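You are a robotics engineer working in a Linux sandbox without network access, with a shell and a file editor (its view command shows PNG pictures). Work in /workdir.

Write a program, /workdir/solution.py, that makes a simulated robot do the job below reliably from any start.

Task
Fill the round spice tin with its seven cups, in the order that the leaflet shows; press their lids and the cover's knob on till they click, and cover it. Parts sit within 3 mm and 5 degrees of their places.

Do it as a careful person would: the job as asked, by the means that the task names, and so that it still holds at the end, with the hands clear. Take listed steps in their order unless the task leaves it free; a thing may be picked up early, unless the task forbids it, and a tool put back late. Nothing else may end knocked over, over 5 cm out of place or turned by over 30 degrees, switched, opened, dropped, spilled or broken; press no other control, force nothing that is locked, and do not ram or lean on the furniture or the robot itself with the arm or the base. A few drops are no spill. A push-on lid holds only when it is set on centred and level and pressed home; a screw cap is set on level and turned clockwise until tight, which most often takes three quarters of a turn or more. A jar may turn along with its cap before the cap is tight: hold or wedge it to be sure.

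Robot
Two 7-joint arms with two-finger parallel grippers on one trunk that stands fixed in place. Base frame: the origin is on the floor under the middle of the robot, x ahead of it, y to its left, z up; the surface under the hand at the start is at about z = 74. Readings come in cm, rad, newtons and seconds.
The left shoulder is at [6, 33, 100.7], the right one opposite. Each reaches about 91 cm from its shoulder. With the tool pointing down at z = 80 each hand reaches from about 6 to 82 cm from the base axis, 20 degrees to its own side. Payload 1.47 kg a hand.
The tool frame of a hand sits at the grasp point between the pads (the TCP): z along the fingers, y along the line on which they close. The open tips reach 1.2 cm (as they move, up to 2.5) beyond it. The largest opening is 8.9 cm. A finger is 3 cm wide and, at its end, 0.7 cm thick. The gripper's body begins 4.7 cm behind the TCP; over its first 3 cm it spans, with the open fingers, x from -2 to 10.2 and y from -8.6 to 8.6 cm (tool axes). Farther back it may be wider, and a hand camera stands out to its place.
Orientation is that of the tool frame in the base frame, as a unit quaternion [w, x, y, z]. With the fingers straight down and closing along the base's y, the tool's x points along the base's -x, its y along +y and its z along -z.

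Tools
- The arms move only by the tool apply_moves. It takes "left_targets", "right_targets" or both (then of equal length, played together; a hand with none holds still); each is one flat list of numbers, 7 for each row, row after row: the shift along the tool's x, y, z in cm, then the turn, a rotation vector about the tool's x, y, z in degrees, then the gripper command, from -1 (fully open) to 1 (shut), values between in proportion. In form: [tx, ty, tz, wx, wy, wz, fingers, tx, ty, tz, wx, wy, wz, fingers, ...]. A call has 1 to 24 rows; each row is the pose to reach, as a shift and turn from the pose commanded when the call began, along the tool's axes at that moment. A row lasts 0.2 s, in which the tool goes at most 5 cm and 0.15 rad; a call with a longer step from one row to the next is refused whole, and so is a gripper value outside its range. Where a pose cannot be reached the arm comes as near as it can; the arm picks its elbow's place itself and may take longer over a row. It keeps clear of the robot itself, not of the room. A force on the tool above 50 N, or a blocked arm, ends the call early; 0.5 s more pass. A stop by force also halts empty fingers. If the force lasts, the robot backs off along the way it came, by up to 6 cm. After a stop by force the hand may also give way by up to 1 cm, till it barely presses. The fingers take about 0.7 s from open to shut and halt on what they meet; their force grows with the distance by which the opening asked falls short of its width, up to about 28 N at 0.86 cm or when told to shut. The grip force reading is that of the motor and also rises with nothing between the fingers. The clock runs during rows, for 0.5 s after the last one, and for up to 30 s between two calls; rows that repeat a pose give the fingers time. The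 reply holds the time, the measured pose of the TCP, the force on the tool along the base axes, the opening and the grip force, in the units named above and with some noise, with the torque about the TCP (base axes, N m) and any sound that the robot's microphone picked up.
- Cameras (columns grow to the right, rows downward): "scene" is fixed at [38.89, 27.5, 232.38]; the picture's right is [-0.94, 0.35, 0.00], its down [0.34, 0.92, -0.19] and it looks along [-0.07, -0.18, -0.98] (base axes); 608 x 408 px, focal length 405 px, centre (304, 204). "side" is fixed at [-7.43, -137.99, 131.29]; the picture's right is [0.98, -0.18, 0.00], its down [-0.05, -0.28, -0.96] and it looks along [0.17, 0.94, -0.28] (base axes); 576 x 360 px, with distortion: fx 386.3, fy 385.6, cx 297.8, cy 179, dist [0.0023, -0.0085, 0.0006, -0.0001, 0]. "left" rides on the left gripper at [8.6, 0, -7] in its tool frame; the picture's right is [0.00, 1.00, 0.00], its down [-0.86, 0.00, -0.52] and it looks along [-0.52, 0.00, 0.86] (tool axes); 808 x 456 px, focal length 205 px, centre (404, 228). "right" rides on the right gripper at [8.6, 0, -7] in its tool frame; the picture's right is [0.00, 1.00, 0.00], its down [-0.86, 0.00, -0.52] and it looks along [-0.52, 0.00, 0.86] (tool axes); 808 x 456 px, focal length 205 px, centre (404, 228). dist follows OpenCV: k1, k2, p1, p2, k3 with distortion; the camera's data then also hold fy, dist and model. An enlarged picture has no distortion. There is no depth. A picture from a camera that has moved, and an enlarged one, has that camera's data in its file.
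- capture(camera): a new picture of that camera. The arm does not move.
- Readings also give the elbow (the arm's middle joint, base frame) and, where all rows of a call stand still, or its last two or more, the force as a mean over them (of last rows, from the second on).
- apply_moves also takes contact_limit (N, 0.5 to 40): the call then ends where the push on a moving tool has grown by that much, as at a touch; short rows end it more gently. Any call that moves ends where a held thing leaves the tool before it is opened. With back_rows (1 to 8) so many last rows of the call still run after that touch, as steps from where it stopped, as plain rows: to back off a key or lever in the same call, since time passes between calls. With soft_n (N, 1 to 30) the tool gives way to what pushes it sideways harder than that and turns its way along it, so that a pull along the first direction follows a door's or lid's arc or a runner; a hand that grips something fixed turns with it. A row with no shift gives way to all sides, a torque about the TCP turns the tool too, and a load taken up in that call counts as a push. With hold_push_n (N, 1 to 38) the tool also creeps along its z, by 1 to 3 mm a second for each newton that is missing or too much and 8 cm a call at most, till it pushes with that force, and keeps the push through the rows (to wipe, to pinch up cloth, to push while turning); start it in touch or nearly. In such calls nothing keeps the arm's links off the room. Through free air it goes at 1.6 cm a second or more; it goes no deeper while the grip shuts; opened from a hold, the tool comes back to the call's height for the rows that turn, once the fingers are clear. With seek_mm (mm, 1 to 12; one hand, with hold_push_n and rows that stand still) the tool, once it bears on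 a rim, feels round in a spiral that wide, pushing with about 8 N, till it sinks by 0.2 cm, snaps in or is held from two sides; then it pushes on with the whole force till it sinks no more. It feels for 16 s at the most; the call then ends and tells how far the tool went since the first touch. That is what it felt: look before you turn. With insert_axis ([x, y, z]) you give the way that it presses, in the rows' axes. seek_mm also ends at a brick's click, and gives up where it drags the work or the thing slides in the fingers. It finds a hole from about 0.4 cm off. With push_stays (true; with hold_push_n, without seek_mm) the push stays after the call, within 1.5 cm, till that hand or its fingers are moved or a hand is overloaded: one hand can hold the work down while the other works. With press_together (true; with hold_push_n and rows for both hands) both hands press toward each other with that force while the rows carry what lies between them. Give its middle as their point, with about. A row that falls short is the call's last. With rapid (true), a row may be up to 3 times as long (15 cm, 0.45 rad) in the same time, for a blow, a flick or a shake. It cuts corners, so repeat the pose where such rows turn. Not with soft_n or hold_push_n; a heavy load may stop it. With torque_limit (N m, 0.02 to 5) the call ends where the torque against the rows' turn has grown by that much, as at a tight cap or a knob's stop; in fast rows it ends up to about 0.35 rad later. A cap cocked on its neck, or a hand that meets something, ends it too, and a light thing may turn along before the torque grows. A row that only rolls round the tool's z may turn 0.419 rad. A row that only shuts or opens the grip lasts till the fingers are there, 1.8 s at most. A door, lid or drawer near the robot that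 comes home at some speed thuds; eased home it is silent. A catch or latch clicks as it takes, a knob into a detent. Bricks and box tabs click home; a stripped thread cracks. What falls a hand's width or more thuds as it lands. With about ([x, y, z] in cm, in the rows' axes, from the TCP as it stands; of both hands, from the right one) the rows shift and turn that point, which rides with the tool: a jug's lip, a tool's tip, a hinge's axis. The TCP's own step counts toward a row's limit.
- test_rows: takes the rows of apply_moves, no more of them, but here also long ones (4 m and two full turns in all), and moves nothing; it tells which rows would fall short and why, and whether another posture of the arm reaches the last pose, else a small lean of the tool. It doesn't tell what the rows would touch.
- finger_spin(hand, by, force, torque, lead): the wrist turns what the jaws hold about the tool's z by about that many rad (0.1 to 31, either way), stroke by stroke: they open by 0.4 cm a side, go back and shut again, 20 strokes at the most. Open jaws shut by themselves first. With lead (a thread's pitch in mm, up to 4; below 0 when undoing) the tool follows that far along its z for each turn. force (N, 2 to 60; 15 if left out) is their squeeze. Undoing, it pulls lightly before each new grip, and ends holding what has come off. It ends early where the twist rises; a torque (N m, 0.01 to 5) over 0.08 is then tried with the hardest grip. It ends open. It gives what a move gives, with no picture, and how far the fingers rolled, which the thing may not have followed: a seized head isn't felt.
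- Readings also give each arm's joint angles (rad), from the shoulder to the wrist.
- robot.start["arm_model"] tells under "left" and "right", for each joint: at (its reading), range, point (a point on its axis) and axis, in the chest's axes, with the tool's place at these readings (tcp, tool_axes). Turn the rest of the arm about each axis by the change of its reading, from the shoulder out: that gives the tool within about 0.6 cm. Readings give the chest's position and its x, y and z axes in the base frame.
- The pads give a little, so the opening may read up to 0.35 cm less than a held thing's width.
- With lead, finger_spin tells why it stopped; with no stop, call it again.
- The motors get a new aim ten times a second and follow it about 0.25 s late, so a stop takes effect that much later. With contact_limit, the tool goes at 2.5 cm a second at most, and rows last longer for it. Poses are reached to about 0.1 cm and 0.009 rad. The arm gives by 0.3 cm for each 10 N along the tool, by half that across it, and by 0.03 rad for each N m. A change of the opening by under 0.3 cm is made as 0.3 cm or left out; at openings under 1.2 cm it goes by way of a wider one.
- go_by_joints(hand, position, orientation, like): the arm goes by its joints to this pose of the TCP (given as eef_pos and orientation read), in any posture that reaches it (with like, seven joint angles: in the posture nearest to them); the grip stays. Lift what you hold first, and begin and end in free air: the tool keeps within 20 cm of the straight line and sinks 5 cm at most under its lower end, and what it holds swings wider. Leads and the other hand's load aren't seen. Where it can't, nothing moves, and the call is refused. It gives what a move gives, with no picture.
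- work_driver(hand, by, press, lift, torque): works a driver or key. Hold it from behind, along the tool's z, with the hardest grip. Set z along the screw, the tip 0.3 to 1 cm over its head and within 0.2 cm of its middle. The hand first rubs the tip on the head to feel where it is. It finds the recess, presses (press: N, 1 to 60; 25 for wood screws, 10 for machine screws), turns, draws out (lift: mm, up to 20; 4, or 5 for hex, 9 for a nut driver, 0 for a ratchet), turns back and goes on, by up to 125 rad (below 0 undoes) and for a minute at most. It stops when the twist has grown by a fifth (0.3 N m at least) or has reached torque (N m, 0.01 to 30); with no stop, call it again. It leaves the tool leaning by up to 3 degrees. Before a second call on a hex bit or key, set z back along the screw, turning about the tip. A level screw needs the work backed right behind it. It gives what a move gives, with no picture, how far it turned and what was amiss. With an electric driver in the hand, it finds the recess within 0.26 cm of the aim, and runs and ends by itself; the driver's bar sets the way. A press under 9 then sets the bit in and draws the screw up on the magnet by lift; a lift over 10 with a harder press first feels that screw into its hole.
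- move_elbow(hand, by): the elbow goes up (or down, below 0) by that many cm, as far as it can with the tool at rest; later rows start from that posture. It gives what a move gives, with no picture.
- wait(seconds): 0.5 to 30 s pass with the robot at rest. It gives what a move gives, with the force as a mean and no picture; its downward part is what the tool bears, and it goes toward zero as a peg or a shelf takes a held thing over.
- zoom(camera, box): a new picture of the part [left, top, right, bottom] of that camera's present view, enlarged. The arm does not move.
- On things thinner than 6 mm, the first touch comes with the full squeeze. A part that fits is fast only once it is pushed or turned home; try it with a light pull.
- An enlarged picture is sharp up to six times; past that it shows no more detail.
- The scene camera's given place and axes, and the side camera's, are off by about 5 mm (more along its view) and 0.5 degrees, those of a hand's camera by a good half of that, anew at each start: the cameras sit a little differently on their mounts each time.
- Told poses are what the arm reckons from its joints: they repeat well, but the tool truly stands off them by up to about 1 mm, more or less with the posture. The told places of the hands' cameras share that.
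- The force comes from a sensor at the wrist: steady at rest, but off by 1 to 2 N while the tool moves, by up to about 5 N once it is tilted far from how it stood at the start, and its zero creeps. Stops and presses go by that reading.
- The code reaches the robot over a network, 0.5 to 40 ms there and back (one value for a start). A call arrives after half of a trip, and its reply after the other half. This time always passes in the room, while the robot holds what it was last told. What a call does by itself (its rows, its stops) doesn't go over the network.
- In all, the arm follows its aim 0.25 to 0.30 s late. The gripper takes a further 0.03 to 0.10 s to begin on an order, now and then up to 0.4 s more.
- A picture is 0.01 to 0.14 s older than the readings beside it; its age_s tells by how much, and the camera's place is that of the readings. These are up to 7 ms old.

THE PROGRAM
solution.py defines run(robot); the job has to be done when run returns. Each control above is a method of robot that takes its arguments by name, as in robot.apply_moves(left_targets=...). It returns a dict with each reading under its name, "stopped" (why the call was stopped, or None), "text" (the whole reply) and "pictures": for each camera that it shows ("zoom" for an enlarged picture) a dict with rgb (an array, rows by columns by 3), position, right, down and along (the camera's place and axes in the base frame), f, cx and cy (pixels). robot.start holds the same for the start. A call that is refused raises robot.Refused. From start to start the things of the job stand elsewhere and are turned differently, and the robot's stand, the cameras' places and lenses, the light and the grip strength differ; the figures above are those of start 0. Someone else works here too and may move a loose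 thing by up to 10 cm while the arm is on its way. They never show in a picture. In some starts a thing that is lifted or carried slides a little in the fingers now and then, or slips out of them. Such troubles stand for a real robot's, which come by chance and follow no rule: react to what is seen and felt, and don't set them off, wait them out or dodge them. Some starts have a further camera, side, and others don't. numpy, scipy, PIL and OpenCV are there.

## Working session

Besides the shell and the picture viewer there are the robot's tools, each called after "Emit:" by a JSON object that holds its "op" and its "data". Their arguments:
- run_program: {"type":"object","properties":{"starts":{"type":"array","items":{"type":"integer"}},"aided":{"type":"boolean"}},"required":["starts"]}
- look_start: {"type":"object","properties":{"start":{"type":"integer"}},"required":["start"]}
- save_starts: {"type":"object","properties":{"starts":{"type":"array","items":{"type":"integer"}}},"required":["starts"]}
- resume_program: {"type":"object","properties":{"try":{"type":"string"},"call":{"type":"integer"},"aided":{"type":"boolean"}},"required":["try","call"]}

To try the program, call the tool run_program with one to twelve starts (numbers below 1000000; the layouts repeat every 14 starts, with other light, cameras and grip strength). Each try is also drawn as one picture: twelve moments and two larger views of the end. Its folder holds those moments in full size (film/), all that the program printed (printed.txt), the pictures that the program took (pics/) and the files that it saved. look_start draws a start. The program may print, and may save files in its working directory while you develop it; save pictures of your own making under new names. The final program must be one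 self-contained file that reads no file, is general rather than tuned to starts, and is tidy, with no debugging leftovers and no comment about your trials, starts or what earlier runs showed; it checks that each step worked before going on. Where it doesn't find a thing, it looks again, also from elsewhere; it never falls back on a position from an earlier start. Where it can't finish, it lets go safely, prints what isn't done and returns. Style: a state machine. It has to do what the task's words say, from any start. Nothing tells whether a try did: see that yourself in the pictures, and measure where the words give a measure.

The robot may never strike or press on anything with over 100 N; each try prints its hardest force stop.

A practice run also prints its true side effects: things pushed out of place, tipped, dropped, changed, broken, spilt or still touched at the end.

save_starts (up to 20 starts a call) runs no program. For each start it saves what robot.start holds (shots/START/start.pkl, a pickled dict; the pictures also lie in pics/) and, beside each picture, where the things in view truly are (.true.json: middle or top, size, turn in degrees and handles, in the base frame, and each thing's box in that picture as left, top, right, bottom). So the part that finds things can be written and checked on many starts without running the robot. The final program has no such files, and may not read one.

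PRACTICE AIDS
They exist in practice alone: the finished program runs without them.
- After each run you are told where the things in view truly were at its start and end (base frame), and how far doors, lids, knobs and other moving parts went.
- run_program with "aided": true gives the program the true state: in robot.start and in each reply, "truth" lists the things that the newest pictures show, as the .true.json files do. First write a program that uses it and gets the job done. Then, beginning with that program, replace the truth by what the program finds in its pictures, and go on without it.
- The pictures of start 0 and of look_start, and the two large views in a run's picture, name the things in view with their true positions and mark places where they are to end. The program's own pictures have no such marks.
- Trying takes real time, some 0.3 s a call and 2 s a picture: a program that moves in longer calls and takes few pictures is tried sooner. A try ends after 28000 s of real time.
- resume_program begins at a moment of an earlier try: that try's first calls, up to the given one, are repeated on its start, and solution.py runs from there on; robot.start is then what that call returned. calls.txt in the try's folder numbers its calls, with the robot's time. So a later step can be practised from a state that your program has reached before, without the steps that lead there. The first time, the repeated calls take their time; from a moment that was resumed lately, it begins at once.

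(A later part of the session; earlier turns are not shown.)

```bash
cd /workdir; cat src/p7_job.py
```

```text
# ---------------------------------------------------------------------------------------------
# The job

# The poses from which the left hand looks over the table; the right hand's mirror them. The second tour is
# for when the first has missed something, or the job is stuck.
TOURS = (
    [(50, 18, 112, -140, 0), (52, 27, 110, -80, 0), (42, 25, 108, 0, 10), (60, 26, 108, 20, 20), (62, 10, 108, -15, 28),
     (46, 6, 96, 0, 0), (54, 10, 96, -150, 0)],
    [(36, 8, 102, -90, 10), (40, 8, 112, -60, 0), (40, 22, 110, 60, 10), (56, 20, 108, 50, 20), (64, 22, 104, -20, 30),
     (66, 0, 104, -50, 28)],
)
PATIENCE = 10


class Job:
    """A state machine: each state does one step, checks it, and returns the state to follow.

    survey > choose > look > approach > grasp > carry > aim > set_down > release > check > choose ... > finish
             choose > press > check
             choose > look > approach > grasp > carry > put_aside > check
             choose > straddle > grasp > carry > put_aside > survey

    A step that goes wrong leads to recover, which puts down what is held and starts from a new survey.
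    A part is put aside on the table if it has to change hands, does not sit right or does not click,
    and to stand it up if it has tipped over.
    """

    def __init__(self, robot):
        self.robot, self.arms = robot, [Arm(robot, "left"), Arm(robot, "right")]
        self.planner = Planner(self.arms)
        names = [*LEAFLET, *["lid"] * len(LEAFLET), "knob", "cover", "tin"]
        self.things = [Thing("cup" if name in SPICES else name, name, np.zeros(3)) for name in names]
        self.scene = self.arm = self.thing = self.base = self.plan = None
        self.grip = None    # from the TCP to the foot of the held thing, in the tool's frame
        self.attempt = 0    # how often the present state has come round since a part was last done

    def run(self):
        state, visits = self.begin, []
        while state:
            visits.append((state, self.undone()))
            self.attempt = visits.count(visits[-1])
            state = state if self.attempt <= PATIENCE else self.give_up
            try:
                state = state()
            except (Trouble, self.robot.Refused) as trouble:
                print(f"In {state.__name__}: {trouble}.")
                state = None if state == self.give_up else self.recover
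        print("Not done: " + ", ".join(self.undone()) + "." if self.undone() else "The tin is filled and covered.")

    # Helpers

    def undone(self):
        return [thing.name for thing in self.things if not thing.done]

    def travel(self, arm, goal):
        """Take an arm through free air to a pose, with the other arm out of the way."""
        other = self.planner.other(arm)
        if not other.resting and goal is not arm.rest_pose:
            self.travel(other, other.rest_pose)
        held = self.thing if self.grip is not None and arm is self.arm else None
        poses = self.planner.route(arm, arm.pose, goal, arm.width, held, self.grip)
        if poses is None:
            raise Trouble(f"no clear way for the {arm.name} arm")
        arm.follow(poses)

    def park(self):
        for arm in self.arms:
            if not arm.resting:
                self.travel(arm, arm.rest_pose)

    def rise(self):
        """Go straight up until the finger tips, and what they hold, are at the height for carrying."""
        arm = self.arm
        under_tips = arm.pos + finger_tip(arm.width) * arm.rot[:, 2] - 1.3 * UP
        lowest = under_tips if self.grip is None else self.held_foot()
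        if lowest[2] < CARRY_HEIGHT - 0.3 and not arm.move(arm.aim + (CARRY_HEIGHT - lowest[2]) * UP):
            raise Trouble(arm.hindrance)

    def descend(self, z, step):
        self.arm.lower(z, step)
        if self.arm.pos[2] > z + 0.3:
            raise Trouble(f"something is in the way of the fingers at the {self.thing.name}")

    def let_go(self):
        if self.arm.opening == 0:
            self.arm.move(opening=self.arm.width + LEAST_ROOM)
        self.grip = None
        self.rise()

    def held_foot(self):
        return self.arm.pos + self.arm.rot @ self.grip

    def check_grip(self):
        if abs(self.arm.width - self.thing.hold.width + 0.06) > (0.9 if self.thing.tipped else 0.35):
            raise Trouble(f"the fingers do not hold the {self.thing.name}")

    def goal(self):
        return self.scene.seat(self.thing, self.base) if self.plan.spot is None else self.plan.spot

    # States

    def begin(self):
        """Turn the elbows in, and the hands so that their cameras face outward."""
        for self.arm in self.arms:
            self.arm.go([*self.arm.pos, 0, 0])
        return self.survey

    def survey(self):
        """Look over the table with both hands, and find whatever has not been put in place yet."""
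        loose = sorted((thing for thing in self.things if not thing.seated), key=lambda thing: thing.base is not None)
        names, views = [thing.name for thing in loose], []
        for tour in TOURS:
            for arm in self.arms:
                self.arm = arm
                for pose in tour:
                    self.travel(arm, np.array(pose) * [1, arm.side, 1, arm.side, 1])
                    if arm.opening < FULLY_OPEN - 0.5:
                        arm.move(opening=FULLY_OPEN)
                    views.append(arm.look(FAR_BOX))
                if arm.table_tint is None:
                    arm.table_tint = table_tint([view for view in views if view.arm is arm])
            sightings = [sighting for view in views for sighting in view.sightings(RINGS)]
            for tolerance in (1.6, 0.5) if self.scene is None else ():
                groups = identify(sightings, names, tolerance)
                calibrate(self.arms, [members for members in groups if members[0].kind in ("cup", "lid")])
            groups = identify(sightings, names, 0.7)
            if len(groups) == len(names) and self.attempt < 3 and not any(thing.tipped for thing in loose):
                break
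        for members in groups:
            thing = next(thing for thing in loose if thing.name == members[0].name)
            loose.remove(thing)
            thing.foot, thing.base = at_height(middle(members), TABLE), None
            thing.tipped = thing.tipped and certainty(members) < 2.8
            if thing.tipped:
                self.scene.find_tipped(thing, views, [])
        missing = [thing for thing in loose if not thing.base]
        for i, thing in enumerate(missing):
            if self.scene and thing.kind in PROFILES:
                self.scene.find_tipped(thing, views, missing[i:])
            if not thing.tipped:
                raise Trouble(f"cannot find the {thing.name}")
        scene = self.scene = self.planner.scene = Scene(self.things, views)
        scene.shift(scene.cover, scene.cover.xy)
        if not any(scene.measure_tin(view) for view in sorted(views, key=lambda view: view.slant(scene.tin.foot))):
            raise Trouble("cannot make out the tin's wells")
        return self.choose

    def choose(self):
        """Pick the next part: the cups in the leaflet's order, then each lid, the knob, and the cover."""
        scene = self.scene
        cups = [scene.named(spice) for spice in LEAFLET]
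        lids = [thing for thing in self.things if thing.kind == "lid" and not thing.base]
        steps = [(cup, scene.tin) for cup in cups] + [((scene.carried_by(cup) or lids).pop(0), cup) for cup in cups]
        for self.thing, self.base in steps + [(scene.named("knob"), scene.cover), (scene.cover, scene.tin)]:
            if not self.thing.seated:
                self.plan = self.planner.transfer(self.thing, scene.seat(self.thing, self.base))
                self.arm = self.plan.arm
                return self.straddle if self.thing.tipped else self.look
            if not self.thing.done:
                return self.press
        return self.finish

    def look(self):
        """Measure the part from close by. The cover will hide the tin, so the tin is measured beforehand."""
        thing, arm = self.thing, self.arm
        if thing is self.scene.cover and self.plan.spot is None:
            self.travel(arm, lookout(self.plan.place, self.goal()))
            self.scene.measure(self.base, arm.look(WIDE_BOX))
        self.travel(arm, lookout(self.plan.pick, thing.foot))
        return self.choose if self.scene.measure(thing, arm.look(WIDE_BOX)) > 0.8 else self.approach

    def approach(self):
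        """Bring the open fingers down round the part, looking just above it and again when there."""
        thing, arm, hold = self.thing, self.arm, self.thing.hold
        pick = grasp_poses(hold, thing.foot, arm.yaw, arm.lean)[0]
        arm.move(raised(pick, thing.foot)[:3], opening=hold.width + self.plan.room, rest=3)
        for z, step in ((pick[2] + 3, 0.3), (pick[2], 0.15)):
            self.descend(z, step)
            if self.scene.measure(thing, arm.look(WIDE_BOX if thing is self.scene.cover else CLOSE_BOX)) > 0.6:
                raise Trouble(f"the {thing.name} has moved")
            arm.nudge(at_height(grasp_poses(hold, thing.foot, arm.yaw, arm.lean)[0], z))
        return self.grasp

    def straddle(self):
        """Bring the open fingers down round a part that lies on its side."""
        thing, arm, pick = self.thing, self.arm, self.plan.pick
        self.travel(arm, raised(pick, thing.foot))
        arm.move(opening=thing.hold.width + self.plan.room, rest=3)
        self.descend(pick[2], 0.15)
        return self.grasp

    def grasp(self):
        thing, arm = self.thing, self.arm
        arm.move(opening=0)
        self.check_grip()
        self.grip = (thing.foot - arm.pos) @ arm.rot * [1, 0, 1]
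        self.rise()
        return self.carry

    def carry(self):
        self.travel(self.arm, lookout(self.plan.place, self.goal()))
        self.check_grip()
        return self.aim if self.plan.spot is None else self.put_aside

    def put_aside(self):
        """Set the part down on the table. If it had tipped over, a new survey tells how it stands now."""
        thing, arm, place = self.thing, self.arm, self.plan.place
        arm.move(at_height(place, arm.aim[2]))
        self.descend(place[2] + 2, 0.3)
        arm.lower(place[2] - 1, 0.1)
        thing.foot, thing.base = self.plan.spot, None
        self.let_go()
        arm.move(lookout(place, thing.foot)[:3])
        return self.survey if thing.tipped else self.check

    def aim(self):
        """Measure what takes the part, and how the part now lies in the fingers: it may have slid down."""
        thing, arm = self.thing, self.arm
        view = arm.look(WIDE_BOX)
        if thing is not self.scene.cover and self.scene.measure(self.base, view) > 0.8:
            raise Trouble(f"the {self.base.name} has moved")
        if thing is not self.scene.cover:
            view = arm.look(CLOSE_BOX)
        rings, grasped, slides = OUTLINES[thing.kind], self.held_foot(), np.arange(0, 1.6, 0.05)
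        foot = view.search(grasped - np.outer(slides, UP), rings, 1 - 0.3 * slides)
        foot, _, share = view.fit(foot, rings, (0.22, 0.15), (0.07, 0.07, 0.5, 0.025), thing.swell)
        if share > 0.2:
            self.grip = (at_height(foot, min(foot[2], grasped[2])) - arm.pos) @ arm.rot * [1, 0, 1]
        return self.set_down

    def set_down(self):
        """Lower the part to its place. If it rests on a rim, feel for the place round about."""
        arm, fit = self.arm, FITS[self.thing.kind]
        depth = fit.entry - fit.rest
        seated = self.goal() - attitude(arm.yaw, arm.lean) @ self.grip
        hover, highest, arm.clicked = seated[2] + depth + 0.4, -np.inf, False
        arm.move(at_height(seated, arm.aim[2]))
        arm.lower(hover + 0.1, 0.3)
        for offset in feeling_pattern(1.3 * fit.play):
            if arm.pos[2] > hover + 0.5:
                break
            arm.nudge(at_height(seated[:2] + offset, hover))
            arm.lower(seated[2] - 1.5, 0.1)
            self.check_grip()
            if arm.pos[2] < max(seated[2] + 0.4 * depth, highest - 0.6 * depth):
                return self.release
            highest = max(highest, arm.pos[2])
            arm.move(at_height(arm.aim, hover))
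        raise Trouble(f"the {self.thing.name} does not go into its place")

    def release(self):
        thing, arm = self.thing, self.arm
        thing.foot, thing.base = at_height(self.held_foot(), self.goal()[2]), self.base
        if arm.clicked:
            thing.note_click()
        self.let_go()
        arm.move(lookout(self.plan.place, thing.foot)[:3])
        return self.check

    def check(self):
        """See that the part is in its place; if it does not seem so, look again from higher up."""
        thing, arm = self.thing, self.arm
        try:
            self.scene.confirm(thing, arm.look(WIDE_BOX))
        except Trouble:
            arm.move(arm.aim + 3 * UP)
            self.scene.confirm(thing, arm.look(WIDE_BOX))
        return self.choose

    def press(self):
        """Push on the part's top with shut fingers, harder and harder, until it clicks."""
        thing = self.thing
        self.arm, pose = self.planner.press_stance(thing)
        arm = self.arm
        self.travel(arm, lookout(pose, thing.top))
        self.scene.measure(thing, arm.look(WIDE_BOX))
        pose = grasp_poses(HOLDS["top"], thing.top, arm.yaw, arm.lean)[0]
        arm.move(raised(pose, thing.top)[:3], opening=0, rest=5)
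        arm.lower(pose[2] + 0.8, 0.3)
        arm.move(rest=3)
        idle, arm.clicked, thing.seated = arm.force, False, False
        arm.lower(pose[2] - 0.6, 0.12)
        touch, push = arm.pos, np.zeros(3)
        if abs(touch[2] - pose[2]) > 0.45:
            raise Trouble(f"the top of the {thing.name} is not at its height")
        while not arm.clicked and push[2] < HARDEST_PRESS and arm.pos[2] > touch[2] - 0.8:
            if not arm.move(arm.aim + np.r_[0.025 * push[:2], -0.3], step=0.15, rest=2):
                break
            push = arm.force - idle
        arm.move(touch + 0.2 * UP, step=0.3)
        if not arm.clicked:
            raise Trouble(f"the {thing.name} did not click")
        thing.note_click()
        self.rise()
        arm.move(lookout(pose, thing.top)[:3], opening=4)
        return self.check

    def finish(self):
        self.park()

    def recover(self):
        """Put back what is still held, and draw the hand up. What has fallen counts as tipped until it is seen
        to stand. Once the tin is covered there is nothing to survey."""
        arm = self.arm
        if self.grip is not None and arm.width > self.thing.hold.width / 2:
            self.rise()
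            self.travel(arm, raised(self.plan.pick, self.thing.foot))
            arm.lower(self.plan.pick[2] - 0.8, 0.2)
            if arm.pos[2] > self.plan.pick[2] + 1.5:
                raise Trouble(f"the {self.thing.name} cannot be put back")
        elif self.grip is not None:
            self.thing.tipped = self.thing.kind in PROFILES
        self.let_go()
        return self.choose if self.scene and self.scene.cover.base else self.survey

    def give_up(self):
        if self.grip is not None:
            self.arm.lower(self.arm.pos[2] - self.held_foot()[2] + TABLE - 0.5, 0.2)
        self.let_go()
        self.park()


def feeling_pattern(step):
    """Offsets from the middle outward, in rings."""
    return np.vstack([[0, 0]] + [ring * step * unit(np.arange(0, 360, 60 / ring)) for ring in (1, 2, 3)])


def run(robot):
    Job(robot).run()
```

```bash
cd /workdir; cat tmp/fe.py; echo ------; cat tmp/p4.sh; echo -----; cat tmp/p4.py; echo -----; cat tmp/fall.py; echo ----; cat tmp/common.py
```

```text
exec(open('/workdir/tmp/common.py').read())
kindof=lambda x:'cup' if tname(x['name']) in SPICES else tname(x['name'])
def tiltof(a): return np.degrees(np.arccos(a[2]))
def case(d,k=0):
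    P=runpics(d);R=[p for p in P if p['state']=='record'] or P[26*k:26*k+26];V=[mkview(p) for p in R];T={}
    for p in R:
        for x in p['truth'] or []:
            key=next((k for k in T if k[0]==x['name'] and length(np.array(k[1])-x['centre'])<1),(x['name'],tuple(x['centre'])));T[key]=x
    T=[x for x in T.values() if x['name'].endswith((' cup','cup lid','cover knob','big steel cover'))]
    s2=mkscene(R[0]);things=[s2.tin]
    for x in T:
        t=Thing(kindof(x),tname(x['name']),np.r_[x['centre'][:2],x['foot_top_z'][0]]);t.x=x;things.append(t)
        z=x['centre'][2];t.odd=x['tilt']>2 or abs(z-{'cup':76.2,'lid':75,'knob':75.4,'cover':75.2}[t.kind])>.25 and z!=78.7
        if t.odd: t.axis=UP;t.foot[2]=z-extent(t.kind,-1)*.7
    for t in things[1:]:
        if not t.odd and t.kind=='cup' and t.foot[2]>74.2: t.base=s2.tin
    for t in things[1:]:
        if not t.odd and t.kind=='lid' and t.foot[2]>77: t.base=min((c for c in things if c.kind=='cup'),key=lambda c:length(c.xy-t.xy))
    for n in LEAFLET:
        if not any(t.name==n for t in things): t=Thing('cup',n,np.zeros(3));t.odd=False;t.x=None;things.append(t)
    if R[0]['state']=='record':
        sc,_,_=runscene(d,0);sc.things=things;sc.tin,sc.cover=sc.named('tin'),sc.named('cover')
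    else: sc=Scene(things,V)
    return sc,V
def attempt(sc,V,t,local=False):
    keep=t.foot.copy(),t.axis;f=Finder(sc,t,V,[]);t0=time.time()
    ok=f.find(*([t.xy-2.5,t.xy+2.5] if local else WORK_AREA));x=t.x
    s=f'{t.name[:5]:5} z{x["centre"][2]} t{x["tilt"]:3}: '
    if ok:
        m,a=f.pose;c=m+a*{'cup':0,'lid':.5,'knob':-.55,'cover':-2}[t.kind];e=c-x['centre']
        s+=f'{f.best:.2f} err {length(e[:2]):.1f} {e[2]:+.1f} t{tiltof(a):.0f} {"F" if t.fallen else "-"} {time.time()-t0:.0f}s'+' BAD'*int(length(e)>.7 or abs(tiltof(a)-x['tilt'])>20)
        if t.kind=='cup': s+=f' v{f.spice_votes(m,a):.1f}/{f.spice_votes(m,-a):.1f} yaw {bearing(a):.0f}'
    else: s+='NONE %.2f'%getattr(f,'best',-1)
    t.foot,t.axis=keep;return s,f
D1=['042_start3','042_start8','042_start10','043_start1','043_start5'];D2=['043_start9','043_start11','029_start203','030_start208','037_start205']
------
cd /workdir; export OMP_NUM_THREADS=1; python3 tmp/${2:-p4}.py D1 "$1" > tmp/o1.txt 2>&1 & python3 tmp/${2:-p4}.py D2 "$1" > tmp/o2.txt 2>&1; wait; cat tmp/o1.txt tmp/o2.txt
-----
exec(open('/workdir/tmp/fe.py').read())
exec(sys.argv[2])
for d in eval(sys.argv[1]):
    sc,V=case(d)
    print(d[:3]+d[9:],' | '.join(attempt(sc,V,t)[0] for t in sc.things[1:] if t.odd and t.kind in KINDS),flush=True)
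-----
exec(open('/workdir/tmp/common.py').read())
PROF={"cup":[(2.3,-2.0,2.0)],"knob":[(1.4,-0.6,0.6),(1.03,-1.9,-0.6)],"lid":[(2.53,-0.5,0.5),(0.62,0.4,1.5)]}
REST={"cup":[(0,2.0),(90,2.3)],"knob":[(0,1.9),(80,1.45),(180,0.8)],"lid":[(0,0.5),(153,1.58)]}
def field(v,blur):
    key='f%g'%blur
    if not hasattr(v,key):
        dx,dy=(cv2.Sobel(v.colour,cv2.CV_32F,*o,scale=1/8) for o in ((1,0),(0,1)))
        xx,yy,xy=(t.mean(2) for t in (dx*dx,dy*dy,dx*dy))
        setattr(v,key,cv2.GaussianBlur(cv2.merge([yy-xx,-2*xy])/(xx+yy+EPS**2)[...,None],(0,0),blur))
    return getattr(v,key)
EPS=0.035
def table(profile):
    rows=[]
    for r,lo,hi in profile:
        for end,h in ((-1,lo),(1,hi)):
            rows+=[(r*c,r*s,h,-s,c,0,end*(c<0)) for c,s in unit(np.arange(15,360,30))]
        rows+=[(0,s*r,h,0,0,1,0) for s in (-1,1) for h in np.arange(lo+.4,hi,.8)]
    return np.float32(rows)
def contour(v,poses,T,blur):
    eye,cam,f=v.frame();c,a=(poses[:,:3]-eye)@cam,poses[:,3:]@cam
    side=np.cross(c,a)+1e-6;side/=length(side)[:,None]
    B=np.float32([np.cross(side,a),side,a]).T  # xyz,N,basis
    x,y,z=B@T[:,:3].T+np.float32(c.T)[...,None];tx,ty,tz=B@T[:,3:6].T
    x,y=x/z,y/z;tx,ty=tx-x*tz,ty-y*tz
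    F=cv2.remap(field(v,blur),np.float32(f)*x+np.float32(v.centre[0]),np.float32(f)*y+np.float32(v.centre[1]),cv2.INTER_LINEAR)
    seen=np.outer((a*c).sum(1),T[:,6])<=0
    return ((F[...,0]*(tx*tx-ty*ty)+F[...,1]*2*tx*ty)/(tx*tx+ty*ty+.05)*seen).sum(1)/seen.sum(1)
def score(V,poses,T,blur):
    out=[]
    for P in np.array_split(poses,len(poses)//4000+1):
        tot,n=np.zeros(len(P)),np.full(len(P),2.)
        for v in V:
            s=v.shows(P[:,:3],10)
            if s.any(): tot[s]+=contour(v,P[s],T,blur);n+=s
        out.append(tot/n)
    return np.concatenate(out)
def cone(tilt):
    s=np.sin(np.radians(tilt));return at_height(s*unit(np.linspace(0,360,int(17*s)+1,endpoint=False)),np.cos(np.radians(tilt)))
def combos(p,a): return np.c_[np.repeat(p,len(a),0),np.tile(a,(len(p),1))]
def cands(sc,kind,where):
    if where=='tin':
        G=level_grid(sc.tin.xy-9,sc.tin.xy+9,.6,TABLE).reshape(-1,3);G=G[length(G-sc.tin.foot)<9.6-PROF[kind][0][0]*.8]
        G=np.vstack([G+h*UP for h in np.arange(2.4,8,.6)])
        return combos(G,np.vstack([cone(t) for t in range(0,91 if kind=='cup' else 181,22)]))
    G=level_grid(*WORK_AREA,.6,TABLE).reshape(-1,3);G=G[(sc.bare[sc.cells(G)]>0)&(length(G-sc.tin.foot)>10)]
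    G[length(G-sc.cover.foot)<10,2]+=1.3
    return np.vstack([combos(G+h*UP,cone(t)) for t,h in REST[kind]])
def climb(V,P,T,n=100):
    rng=np.random.default_rng(0);s=score(V,P,T,2.5);P=P[np.argsort(-s)[:n]]
    for k,blur in [(1,2.5),(.8,2.5),(.6,1),(.5,1),(.35,1),(.25,1),(.15,1),(.1,1)]:
        Q=P[:,None]+k*rng.normal(size=(len(P),30,6))*[.3,.3,.3,.17,.17,.17];Q[:,0]=P
        Q[...,3:]/=length(Q[...,3:])[...,None];s=score(V,Q.reshape(-1,6),T,blur).reshape(len(P),-1)
        P,s=Q[np.arange(len(P)),s.argmax(1)],s.max(1)
    return P,s
def peaks(P,s,m=4):
    out=[]
    for i in np.argsort(-s):
        if all(length(P[i,:3]-P[j,:3])>1.5 for j in out): out.append(i)
    return out[:m]
def tilt(a): return np.degrees(np.arccos(a[2]))
def truescene(d):
    P,R,V,T,odd=recorded(d);sc,_,_=runscene(d,0);s2=mkscene(R[0]);sc.tin.foot=s2.tin.foot;sc.tin.yaw=s2.tin.yaw
    sc.things=[sc.tin,sc.cover]+[Thing('cup' if tname(x['name']) in SPICES else tname(x['name']),tname(x['name']),np.r_[x['centre'][:2],x['foot_top_z'][0]]) for x in T if x not in odd and 'big' not in x['name']]
    return sc,V,odd
def possible(sc,kind,c):
    least={'cup':1.2,'knob':.6,'lid':.2}[kind]
    floor=np.where(length(c[:,:2]-sc.tin.xy)<9.6,2.2,0.3)
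    return (sc.clearance(c[:,None,:3],np.zeros(1),[sc.tin,sc.cover])>least)&(c[:,2]>TABLE+floor)&(sc.bare[sc.cells(c)]>0.5)
def climb(V,P,T,ok,n=100):
    rng=np.random.default_rng(0);P=P[ok(P)];s=score(V,P,T,2.5);P=P[np.argsort(-s)[:n]]
    for k,blur in [(1,2.5),(.8,2.5),(.6,1),(.5,1),(.35,1),(.25,1),(.15,1),(.1,1)]:
        Q=P[:,None]+k*rng.normal(size=(len(P),30,6))*[.3,.3,.3,.17,.17,.17];Q[:,0]=P
        Q[...,3:]/=length(Q[...,3:])[...,None];q=Q.reshape(-1,6);s=(ok(q)*score(V,q,T,blur)).reshape(len(P),-1)
        P,s=Q[np.arange(len(P)),s.argmax(1)],s.max(1)
    return P,s
PROF["knob"]=[(1.4,-0.6,0.7),(1.03,-1.9,-0.6)]
REST["lid"]=[(0,0.5),(153,1.58),(180,1.5)]
def extent(kind,c):
    s=np.sqrt(np.maximum(1-c*c,0));return np.max([r*s+e*c for r,*ends in PROF[kind] for e in ends],0)
def possible(sc,kind,c):
    least={'cup':1.2,'knob':.6,'lid':-.3}[kind]
    low=c[:,2]-extent(kind,-c[:,5])-TABLE
    tin,cover=length(c[:,:2]-sc.tin.xy),length(c[:,:2]-sc.cover.xy)
    rests=np.where(tin<9.6,c[:,2]>TABLE+2.2,low<np.where(cover<10,1.9,.5))&(low>np.where(tin<9.6,.2,-.4))
    return rests&(sc.clearance(c[:,None,:3],np.zeros(1),[sc.tin])>least)&(sc.bare[sc.cells(c)]>0.5)
def field(v,blur):
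    key='f%g%s'%(blur,KIND=='knob')
    if not hasattr(v,key):
        im=v.colour
        if KIND=='knob': im=np.dstack([im,np.float32(likeness(v.tints-v.arm.table_tint,'black'))])
        dx,dy=(cv2.Sobel(im,cv2.CV_32F,*o,scale=1/8) for o in ((1,0),(0,1)))
        xx,yy,xy=(t.mean(2) for t in (dx*dx,dy*dy,dx*dy))
        F=cv2.merge([yy-xx,-2*xy])/(xx+yy+EPS**2)[...,None]
        for p in MASK:
            if v.shows(p).any(): cv2.polylines(F,[np.int32(np.clip(v.project(p),-5000,5000).round())],True,0,5)
        setattr(v,key,cv2.GaussianBlur(F,(0,0),blur))
    return getattr(v,key)
def known(sc):
    out=[circle(t.foot+r.height*UP,r.radius,36) for t in sc.things for r in OUTLINES[t.kind]+([Ring(.62,2,0)] if t.kind=='lid' else [])]
    return out+[circle(at_height(sc.well(s),TABLE+2.1),2.5,36) for s in LEAFLET if not any(length(t.xy-sc.well(s))<1 for t in sc.things)]
_possible=possible
def possible(sc,kind,c): return _possible(sc,kind,c)&(sc.bare[sc.cells(c)]>1.3)
def core(v):
    key='core'+KIND
    if not hasattr(v,key):
        t=v.tints-v.arm.table_tint
        setattr(v,key,np.float32({'knob':lambda:likeness(t,'black'),'lid':lambda:likeness(t,'white'),'cup':lambda:1-likeness(t,'table')}[KIND]()))
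    return getattr(v,key)
def parts(V,P,T,blur):
    tot,col,n=np.zeros(len(P)),np.zeros(len(P)),np.full(len(P),2.)
    for v in V:
        s=v.shows(P[:,:3],10)
        if s.any(): tot[s]+=contour(v,P[s],T,blur);n+=s;col[s]+=v.sample((P[s,:3]+.5*P[s,3:]*(KIND=='lid'))[None],core(v))[0]
    return tot/n,col/n
def score(V,poses,T,blur):
    return np.concatenate([np.prod(parts(V,P,T,blur),0) for P in np.array_split(poses,len(poses)//4000+1)])
----
import pickle,glob,time,sys,os
import numpy as np
np.set_printoptions(precision=2,suppress=True,linewidth=190)
for f in sorted(glob.glob('/workdir/src/p*.py')): exec(compile(open(f).read(),f,'exec'))
TRUTH=pickle.load(open('/workdir/data/truth.pkl','rb'))
class FakeRobot:
    def __init__(s,st): s.start=pickle.load(open(f'/workdir/shots/{st}/start.pkl','rb'))
def load(st,name='survey'):
    rb=FakeRobot(st%14);arms={n:Arm(rb,n) for n in ('left','right')}
    pics=pickle.load(open(f'/workdir/data/{name}{st}.pkl','rb'))
    views=[View(p,arms[p['arm']]) for p in pics]
    for v,p in zip(views,pics): v.rgb=p['rgb']
    return arms,views
def tabletint(arms,views):
    G=level_grid([32,-40],[80,40],.5,TABLE)
    for a in arms.values():
        a.table_tint=np.median(np.vstack([v.sample(G,v.tints)[v.shows(G)] for v in views if v.arm is a]),0)
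def tname(n): return 'lid' if 'lid' in n else 'knob' if 'knob' in n else 'cover' if 'cover' in n else n.split()[0]
def loadscene(st):
    arms,views=load(st);tabletint(arms,views[:10])
    for n,e in pickle.load(open(f'data/cal{st}.pkl','rb')).items(): arms[n].mount_error=np.r_[e,0][:7]
    things=[Thing(k,n,at_height(xy,TABLE)) for k,n,xy in pickle.load(open(f'data/things{st}.pkl','rb'))]
    return arms,views,Scene(things,views[:10])
def drawscene(sc):
    H=(sc.room<=0).sum(0);im=cv2.applyColorMap(np.uint8(H*23),cv2.COLORMAP_JET);im[H==0]=60;im[(H==0)&(sc.bare==0)]=110
    im=cv2.resize(im,None,fx=2,fy=2,interpolation=0)
    for t in sc.things:
        p=(t.xy-WORK_AREA[0])/sc.CELL*2;cv2.circle(im,(int(p[1]),int(p[0])),int(BODIES[t.kind][0][0]/sc.CELL*2),(255,255,255),1)
    return im[::-1,::-1].copy()
class FA:
    pass
def runpics(d):
    d=glob.glob(f'/workdir/runs/{d}')[0];P=sum((pickle.load(open(f,'rb')) for f in sorted(glob.glob(d+'/pics*.pkl'))),[])
    last={p['arm']:p for p in P}
    for p in P: p['tint'],p['mount']=last[p['arm']]['tint'],last[p['arm']]['mount']
    return P
def mkview(p):
    a=FA();a.pos=p['pos'];a.rot=p['rot'];a.width=p.get('width') or gw(p);a.mount_error=np.r_[p['mount'],0][:7];a.table_tint=p['tint'];q=dict(p,rgb=cv2.imdecode(p['rgb'],1));v=View(q,a);v.rgb=q['rgb'];return v
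def mkscene(p):
    T=[Thing(k,n,f.copy(),None,b is not None,fa,yaw=y) for k,n,f,b,fa,y in p['things']]
    for t,x in zip(T,p['things']): t.base=None if x[3] is None else T[x[3]]
    sc=Scene.__new__(Scene);sc.things=T;sc.tin,sc.cover=sc.named('tin'),sc.named('cover');return sc
def canvas(v,k=1,gain=1.3): return cv2.resize(np.uint8(np.clip(v.rgb[...,::-1]*gain,0,255)),None,fx=k,fy=k,interpolation=cv2.INTER_CUBIC)
def dots(im,px,col,k=1):
    for u,w in px:
        if abs(u)<5000 and abs(w)<5000: cv2.circle(im,(int((u+.5)*k*8-4),int((w+.5)*k*8-4)),8,col,-1,cv2.LINE_AA,3)
def drawfit(im,v,foot,rings,k=1,band=.2):
    for r in rings:
        dots(im,v.project(circle(foot+r.height*UP,r.radius,24)),(0,255,0),k);dots(im,v.edge(foot,r,band,rings),(0,0,255),k)
def label(im,s): cv2.putText(im,str(s),(3,14),0,.5,(0,255,255),1);return im
def sheet(ims,cols,out='tmp/a.png',w=None):
    if w: ims=[cv2.resize(i,(w,int(i.shape[0]*w/i.shape[1])),interpolation=cv2.INTER_AREA) for i in ims]
    H=max(i.shape[0] for i in ims);W=max(i.shape[1] for i in ims);ims=[np.pad(i,((0,H-i.shape[0]),(0,W-i.shape[1]),(0,0))) for i in ims]
    while len(ims)%cols: ims.append(ims[0]*0)
    cv2.imwrite(out,np.vstack([np.hstack(ims[i:i+cols]) for i in range(0,len(ims),cols)]))
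def truefoot(p,t):
    c=[x for x in p['truth'] or [] if tname(x['name'])==t.name]
    if not c: return None
    x=min(c,key=lambda x:length(np.array(x['centre'][:2])-t.xy));return np.r_[x['centre'][:2],x['foot_top_z'][0]]

def gw(p):
    if p['thing'] is None or p['state']=='survey': return 8.88
    h=HOLDS[p['things'][p['thing']][0]]
    return {'aim':h.width,'grasp':h.width+h.room,'check':h.width+.6}.get(p['state'],5.2)
def surveys(P):
    i=0
    while i<len(P):
        if P[i]['state']!='survey': i+=1;continue
        yield i;i+=14
def runscene(d,k,st=None):
    """scene of k-th survey"""
    P=runpics(d);i=list(surveys(P))[k];V=[mkview(p) for p in P[i:i+14]]
    sc=Scene(mkscene(P[min(i+14,len(P)-1)]).things,V)
    st=int(d.split('start')[1]);rb=FakeRobot(st if os.path.exists(f'/workdir/shots/{st}') else st%14)
    pl=Planner([Arm(rb,'left'),Arm(rb,'right')]);pl.scene=sc
    return sc,V,pl
import json
def plainpics(d):
    d=f'/workdir/runs/{d}';Z=[int(l.split()[0]) for l in open(d+'/calls.txt') if 'zoom' in l]
    F=sorted(glob.glob(d+'/pics/*_zoom.json'),key=lambda f:int(os.path.basename(f).split('_')[0]))
    return [dict(json.load(open(f)),call=z,file=f[:-4]+'png') for z,f in zip(Z[-len(F):],F)]

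def plainviews(d,lo,hi):
    """survey views of a plain run, calibrated on its first survey"""
    P=[p for p in plainpics(d) if 340<p['f']<356];arms=[]
    for i in range(2):
        a=FA();a.pos=np.array([0,0,300.]);a.rot=np.eye(3);a.width=8.88;a.mount_error=np.zeros(7);arms.append(a)
    def mk(p,k):
        rgb=cv2.imread(p['file'])[...,::-1].copy();v=View(dict(p,rgb=rgb),arms[k]);v.rgb=rgb;v.fingers[:]=0;return v
    V0=[mk(p,i//7) for i,p in enumerate(P[:14])]
    for a in arms: a.table_tint=table_tint([v for v in V0 if v.arm is a])
    names=[*LEAFLET,*['lid']*7,'knob','cover','tin'];S=[s for v in V0 for s in v.sightings(RINGS)]
    for tol in (1.6,.5): calibrate(arms,[m for m in identify(S,names,tol) if m[0].kind in('cup','lid')])
    Q=[p for p in P if lo<=p['call']<=hi][:26]
    return V0,[mk(p,i//7 if i<14 else (i-14)//6) for i,p in enumerate(Q)]
def crops(V,c,r,size=180,draw=None):
    out=[]
    for i,v in enumerate(V):
        if not v.shows(np.array(c)): continue
        u=v.project(np.array(c));k=size/(2*r*v.focal/length(c-v.told_place))
        M=np.array([[k,0,size/2-k*u[0]],[0,k,size/2-k*u[1]]])
        im=cv2.warpAffine(np.uint8(np.clip(v.rgb[...,::-1]*1.3,0,255)),M,(size,size),flags=cv2.INTER_CUBIC)
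        if draw is not None:
            for p in v.project(draw)*k+M[:,2]: cv2.circle(im,(int(p[0]*8),int(p[1]*8)),6,(0,255,0),-1,cv2.LINE_AA,3)
        out.append(label(im,i))
    return out

def recorded(d):
    P=runpics(d);R=[p for p in P if p['state']=='record'];V=[mkview(p) for p in R]
    T={}
    for p in R:
        for x in p['truth'] or []:
            k=next((k for k in T if k[0]==x['name'] and length(np.array(k[1])-x['centre'])<1),(x['name'],tuple(x['centre'])));T[k]=x
    T=[x for x in T.values() if any(k in x['name'] for k in('cup','knob','big steel'))]
    odd=[x for x in T if x['tilt']>2 or abs(x['centre'][2]-{'cup':76.2,'lid':75,'nob':75.4,'ver':75.2}.get(x['name'][-3:]))>.25 and x['centre'][2]!=78.7]
    return P,R,V,T,odd
```

```bash
cd /workdir; cat tmp/rig.py; echo ------; cat tmp/mkrig.sh; echo -----; cat tmp/tail.py; echo; echo ----; cat tmp/build.sh; cat tmp/sub.py; ls runs | tail -40; nproc; free -g
```

```text
# ---- test rig: drops parts on purpose
_Job=Job
class Job(_Job):
    def __init__(s,robot):
        super().__init__(robot);st=robot.start
        s.rng=r=np.random.default_rng(int(st['pictures']['scene']['rgb'].astype(np.int64).sum()))
        s.dropping=None;s.gone=[];s.n0,s.drops=SCENARIO(r);s.recorded=False
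        print('scenario',s.n0,s.drops)
    def choose(s):
        if s.recorded or sum(t.done for t in s.things)-1<s.n0: return super().choose()
        while s.drops:
            kind,where,tilt=s.drops.pop(0);sc=s.scene;r=s.rng
            for thing in [t for t in s.things if t.kind==kind and not t.base and t not in s.gone]:
                for arm in sorted(s.arms,key=lambda a:a.reach(thing.foot)+a.reach(sc.cover.foot if where=='cover' else sc.tin.foot)):
                    poses,merit=s.planner.stances(arm,thing,thing.foot,thing.hold,thing.hold.room)
                    for i in sorted(np.flatnonzero(np.isfinite(merit)),key=lambda i:LEANS[i] if tilt>60 else -merit[i])[:3]:
                        for k in range(20):
                            if where=='table':
                                G=level_grid([45,-35],[80,55],2.5,TABLE).reshape(-1,3)
                                room=np.minimum(sc.bare[sc.cells(G)]-2,sc.clearance(G[:,None]+.5*UP,np.zeros(1)))
                                G=G[(room>5)&(arm.side*G[:,1]>-10)]
                                if not len(G): break
                                g=G[r.integers(len(G))][:2]
                            elif where=='way': g=thing.xy+(sc.tin.xy-thing.xy)*r.uniform(.25,.97)
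                            else: g=sc.named(where).xy+unit(r.uniform(0,360))*6.5*r.uniform()**.5
                            if any(length(g-t.xy)<5 for t in s.gone): continue
                            lean=min(LEANS[i]+tilt,78)
                            drop=np.r_[g,{'tin':84.5,'cover':80.5,'table':79}[where]+.15*k if lean>55 else raised(poses[i],thing.foot)[2],arm.heading(g)+r.uniform(-40,40),lean]
                            above=drop.copy();above[2]=max(drop[2],91 if lean>55 else 0);s.above=above
                            grip=(thing.foot-poses[i][:3])@attitude(*poses[i][3:])
                            if lean-LEANS[i]>tilt-9 and s.planner.route(arm,raised(poses[i],thing.foot),above,thing.hold.width,thing,grip) is not None and s.planner.route(arm,above,arm.rest_pose,7) is not None and arm.solve(drop)[1][0] and s.planner.clearance(arm,drop[None],arm.solve(drop)[0],gripper_balls(7))[0]>.3:
                                s.thing,s.base,s.arm,s.dropping=thing,None,arm,drop
                                s.plan=Transfer(arm,poses[i],drop,thing.hold.room,at_height(g,TABLE));print('drop',thing.name,where,lean-LEANS[i],g);s.again=(kind,where,tilt);return s.look
            print('cannot',kind,where,tilt)
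        s.recorded=True;s.dropping=None
        for t in s.gone: FALLEN(t)
        return s.record if RECORD else s.survey
    def look(s):
        n=super().look()
        if s.dropping is not None and n==s.choose: s.drops.insert(0,s.again)
        return n
    def carry(s):
        if s.dropping is None: return super().carry()
        s.travel(s.arm,s.above);s.arm.lower(s.dropping[2],.5);s.arm.move(opening=s.arm.width+(5.5 if s.thing.kind=='lid' else 2.5));s.grip=None;s.gone.append(s.thing)
        s.thing.foot=at_height(s.dropping,TABLE+(3 if s.again[1]=='tin' else 0));s.dropping=None;s.arm.move(s.above[:3]+1*UP);return s.choose
    def record(s):
        s.robot.state='record'
        for tour in TOURS:
            for arm in s.arms:
                s.arm=arm
                for pose in tour:
                    s.travel(arm,np.array(pose)*[1,arm.side,1,arm.side,1])
                    if arm.opening<FULLY_OPEN-.5: arm.move(opening=FULLY_OPEN)
                    arm.look(FAR_BOX)
        T={(x['name'],tuple(x['centre'])):x['tilt'] for p in s.robot.pics[-26:] for x in p['truth'] or []}
        for k in T:
            if T[k]>2 or abs(k[1][2]-{'cup':76.2,'lid':75,'nob':75.4,'ver':75.2}.get(k[0][-3:],k[1][2]))>.25 and k[1][2]!=78.7: print(k,T[k])
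def scenA(r): return int(r.integers(0,5)),[('lid','table',110),('lid','table',110),('lid','cover',int(r.choice([20,110]))),('knob',str(r.choice(['cover','table'])),int(r.choice([30,110]))),('cup','cover',int(r.choice([0,50]))),('cup','tin',int(r.choice([0,20]))),('cup','tin',int(r.choice([0,30])))]
def scenB(r): return int(r.integers(7,12)),[('lid','cover',int(r.choice([0,110]))),('lid','tin',110),('lid','tin',int(r.choice([0,30]))),('knob','tin',int(r.choice([0,30])))]

def scenB(r): return int(r.integers(7,11)),[('lid','table',110),('lid','tin',110),('lid','tin',int(r.choice([20,50]))),('knob','tin',int(r.choice([0,30])))]
------
cd /workdir; (cat src/p*.py tmp/rig.py; echo "$1"; cat tmp/tail.py) > solution.py; python3 -c "import ast;ast.parse(open('solution.py').read())"
-----


# ---- debugging tail
import pickle,time as _time
FAULTS=()
np.set_printoptions(precision=2,suppress=True,linewidth=200)
class Spy:
    def __init__(s,robot):
        s.r=robot;s.start=robot.start;s.Refused=robot.Refused;s.pics=[];s.log=open('log.txt','w');s.n=0;s.job=None;s.state='';s.clock=0
    def __getattr__(s,name):
        f=getattr(s.r,name)
        def call(**kw):
            s.n+=1;r=f(**kw);j=s.job
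            if name=='zoom':
                a=next(a for a in j.arms if a.name==kw['camera']);p=dict(r['pictures']['zoom'])
                p['rgb']=cv2.imencode('.jpg',p['rgb'],[cv2.IMWRITE_JPEG_QUALITY,93,cv2.IMWRITE_JPEG_SAMPLING_FACTOR,cv2.IMWRITE_JPEG_SAMPLING_FACTOR_444])[1]
                s.pics.append(dict(p,call=s.n,arm=a.name,pos=a.pos,rot=a.rot,width=a.width,lean=a.lean,yaw=a.yaw,state=s.state,box=kw['box'],truth=r.get('truth'),mount=a.mount_error.copy(),tint=a.table_tint,
                    thing=j.things.index(j.thing) if j.thing else None,base=j.things.index(j.base) if j.base else None,grip=j.grip,
                    things=[(t.kind,t.name,t.foot.copy(),j.things.index(t.base) if t.base else None,t.fast,t.yaw) for t in j.things]))
                print(s.n,'zoom',kw['camera'],kw['box'],file=s.log)
            else:
                h=kw.get('hand') or ('left' if 'left_targets' in kw else 'right');s.clock=r['clock']
                print(s.n,r['clock'],name[:5],h[0],r[h+'_eef_pos'],'f',r[h+'_ft_force'],'tq',r[h+'_wrist_torque'],'w',r[h+'_grip_width'],'q',np.round(r[h+'_joint angles'],2),(r['stopped'] or '')[:75],r.get('heard') or '','OUT' if 'out of reach' in r['text'] else '',file=s.log)
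                for l in r['text'].split('\n'):
                    if 'leant' in l or 'hardest' in l and l!=s.__dict__.get('hard'): print(s.n,l);s.hard=l
                if r.get('heard') and r.get('heard')!='snap': print(s.n,'heard',r['heard'])
            s.log.flush();return r
        return call
def _wrap(job,spy,name,faults):
    f=getattr(job,name)
    def g():
        spy.state=name;t=job.thing
        print('==',name,t and t.name,t and t.foot,file=spy.log)
        try:
            if t and (name,t.name) in faults and job.plan.spot is None:
                faults.remove((name,t.name));raise Trouble('injected')
            if t and (name,t.name,'quit') in faults: return job.give_up
            return f()
        except (Trouble,spy.Refused) as e:
            print('!!',e,file=spy.log);print(f'[call {spy.n}]',end=' ');raise
    g.__name__=name;setattr(job,name,g)
_fp=feeling_pattern;_fit=View.fit;_id=identify
def run(robot):
    global feeling_pattern,identify
    spy=Spy(robot);job=Job(spy);spy.job=job;faults=list(FAULTS)
    def feeling_pattern(*a):
        for o in _fp(*a): print('   probe',o,file=spy.log);yield o
    def fit(self,foot,rings,bands,*a):
        r=_fit(self,foot,rings,bands,*a)
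        if bands!=(0.45,0.2): print('   fit',spy.state,[k for k in OUTLINES if OUTLINES[k]==rings][0],'share',round(r[2],2),'swell',round(r[1]*rings[0].radius,3),'slant',round(self.slant(foot),2),r[0],file=spy.log)
        return r
    View.fit=fit
    def identify(s,w,t):
        G=_id(s,w,t);print('   identify',t,len(G),len(w),sorted((round(float(sum(x.score for x in g[:3])),2),g[0].name) for g in G)[:3],file=spy.log);return G
    for n in 'begin survey choose look approach straddle put_aside grasp carry aim set_down release check press finish recover give_up'.split(): _wrap(job,spy,n,faults)
    if "prepare" in globals(): prepare(job)
    try: job.run()
    finally:
        for p in spy.pics:
            a=next(a for a in job.arms if a.name==p['arm']);p['tint'],p['mount']=a.table_tint,a.mount_error
        pickle.dump(spy.pics[:150],open('pics.pkl','wb'));pickle.dump(spy.pics[150:300],open('pics2.pkl','wb'));pickle.dump(spy.pics[300:450],open('pics3.pkl','wb'));spy.log.close();print('calls',spy.n,'clock',spy.clock)

----
cd /workdir; cat src/p*.py tmp/tail.py | sed "s/^FAULTS=()/FAULTS=($1)/" > solution.py; python3 -c "import ast;ast.parse(open('solution.py').read())"
def sub(f,a,b):
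    f='/workdir/src/'+f;s=open(f).read();assert s.count(a)==1,(f,a,s.count(a));open(f,'w').write(s.replace(a,b))
def cut(f,a,b,new):
    f='/workdir/src/'+f;s=open(f).read();i=s.index(a);j=s.index(b,i) if b else len(s);open(f,'w').write(s[:i]+new+s[j:])
033_start402
034_start403
034_start404
034_start405
034_start406
034_start407
034_start408
034_start409
034_start410
034_start411
034_start412
034_start413
034_start415
035_start407
035_start409
036_start412
037_start205
038_start504
038_start505
038_start506
038_start507
038_start508
038_start509
038_start510
038_start511
038_start512
038_start513
038_start514
038_start515
039_start510
040_start508
041_start513
042_start0
042_start10
042_start3
042_start8
043_start1
043_start11
043_start5
043_start9
2
               total        used        free      shared  buff/cache   available
Mem:               3           0           3           0           0           3
Swap:              0           0           0
```

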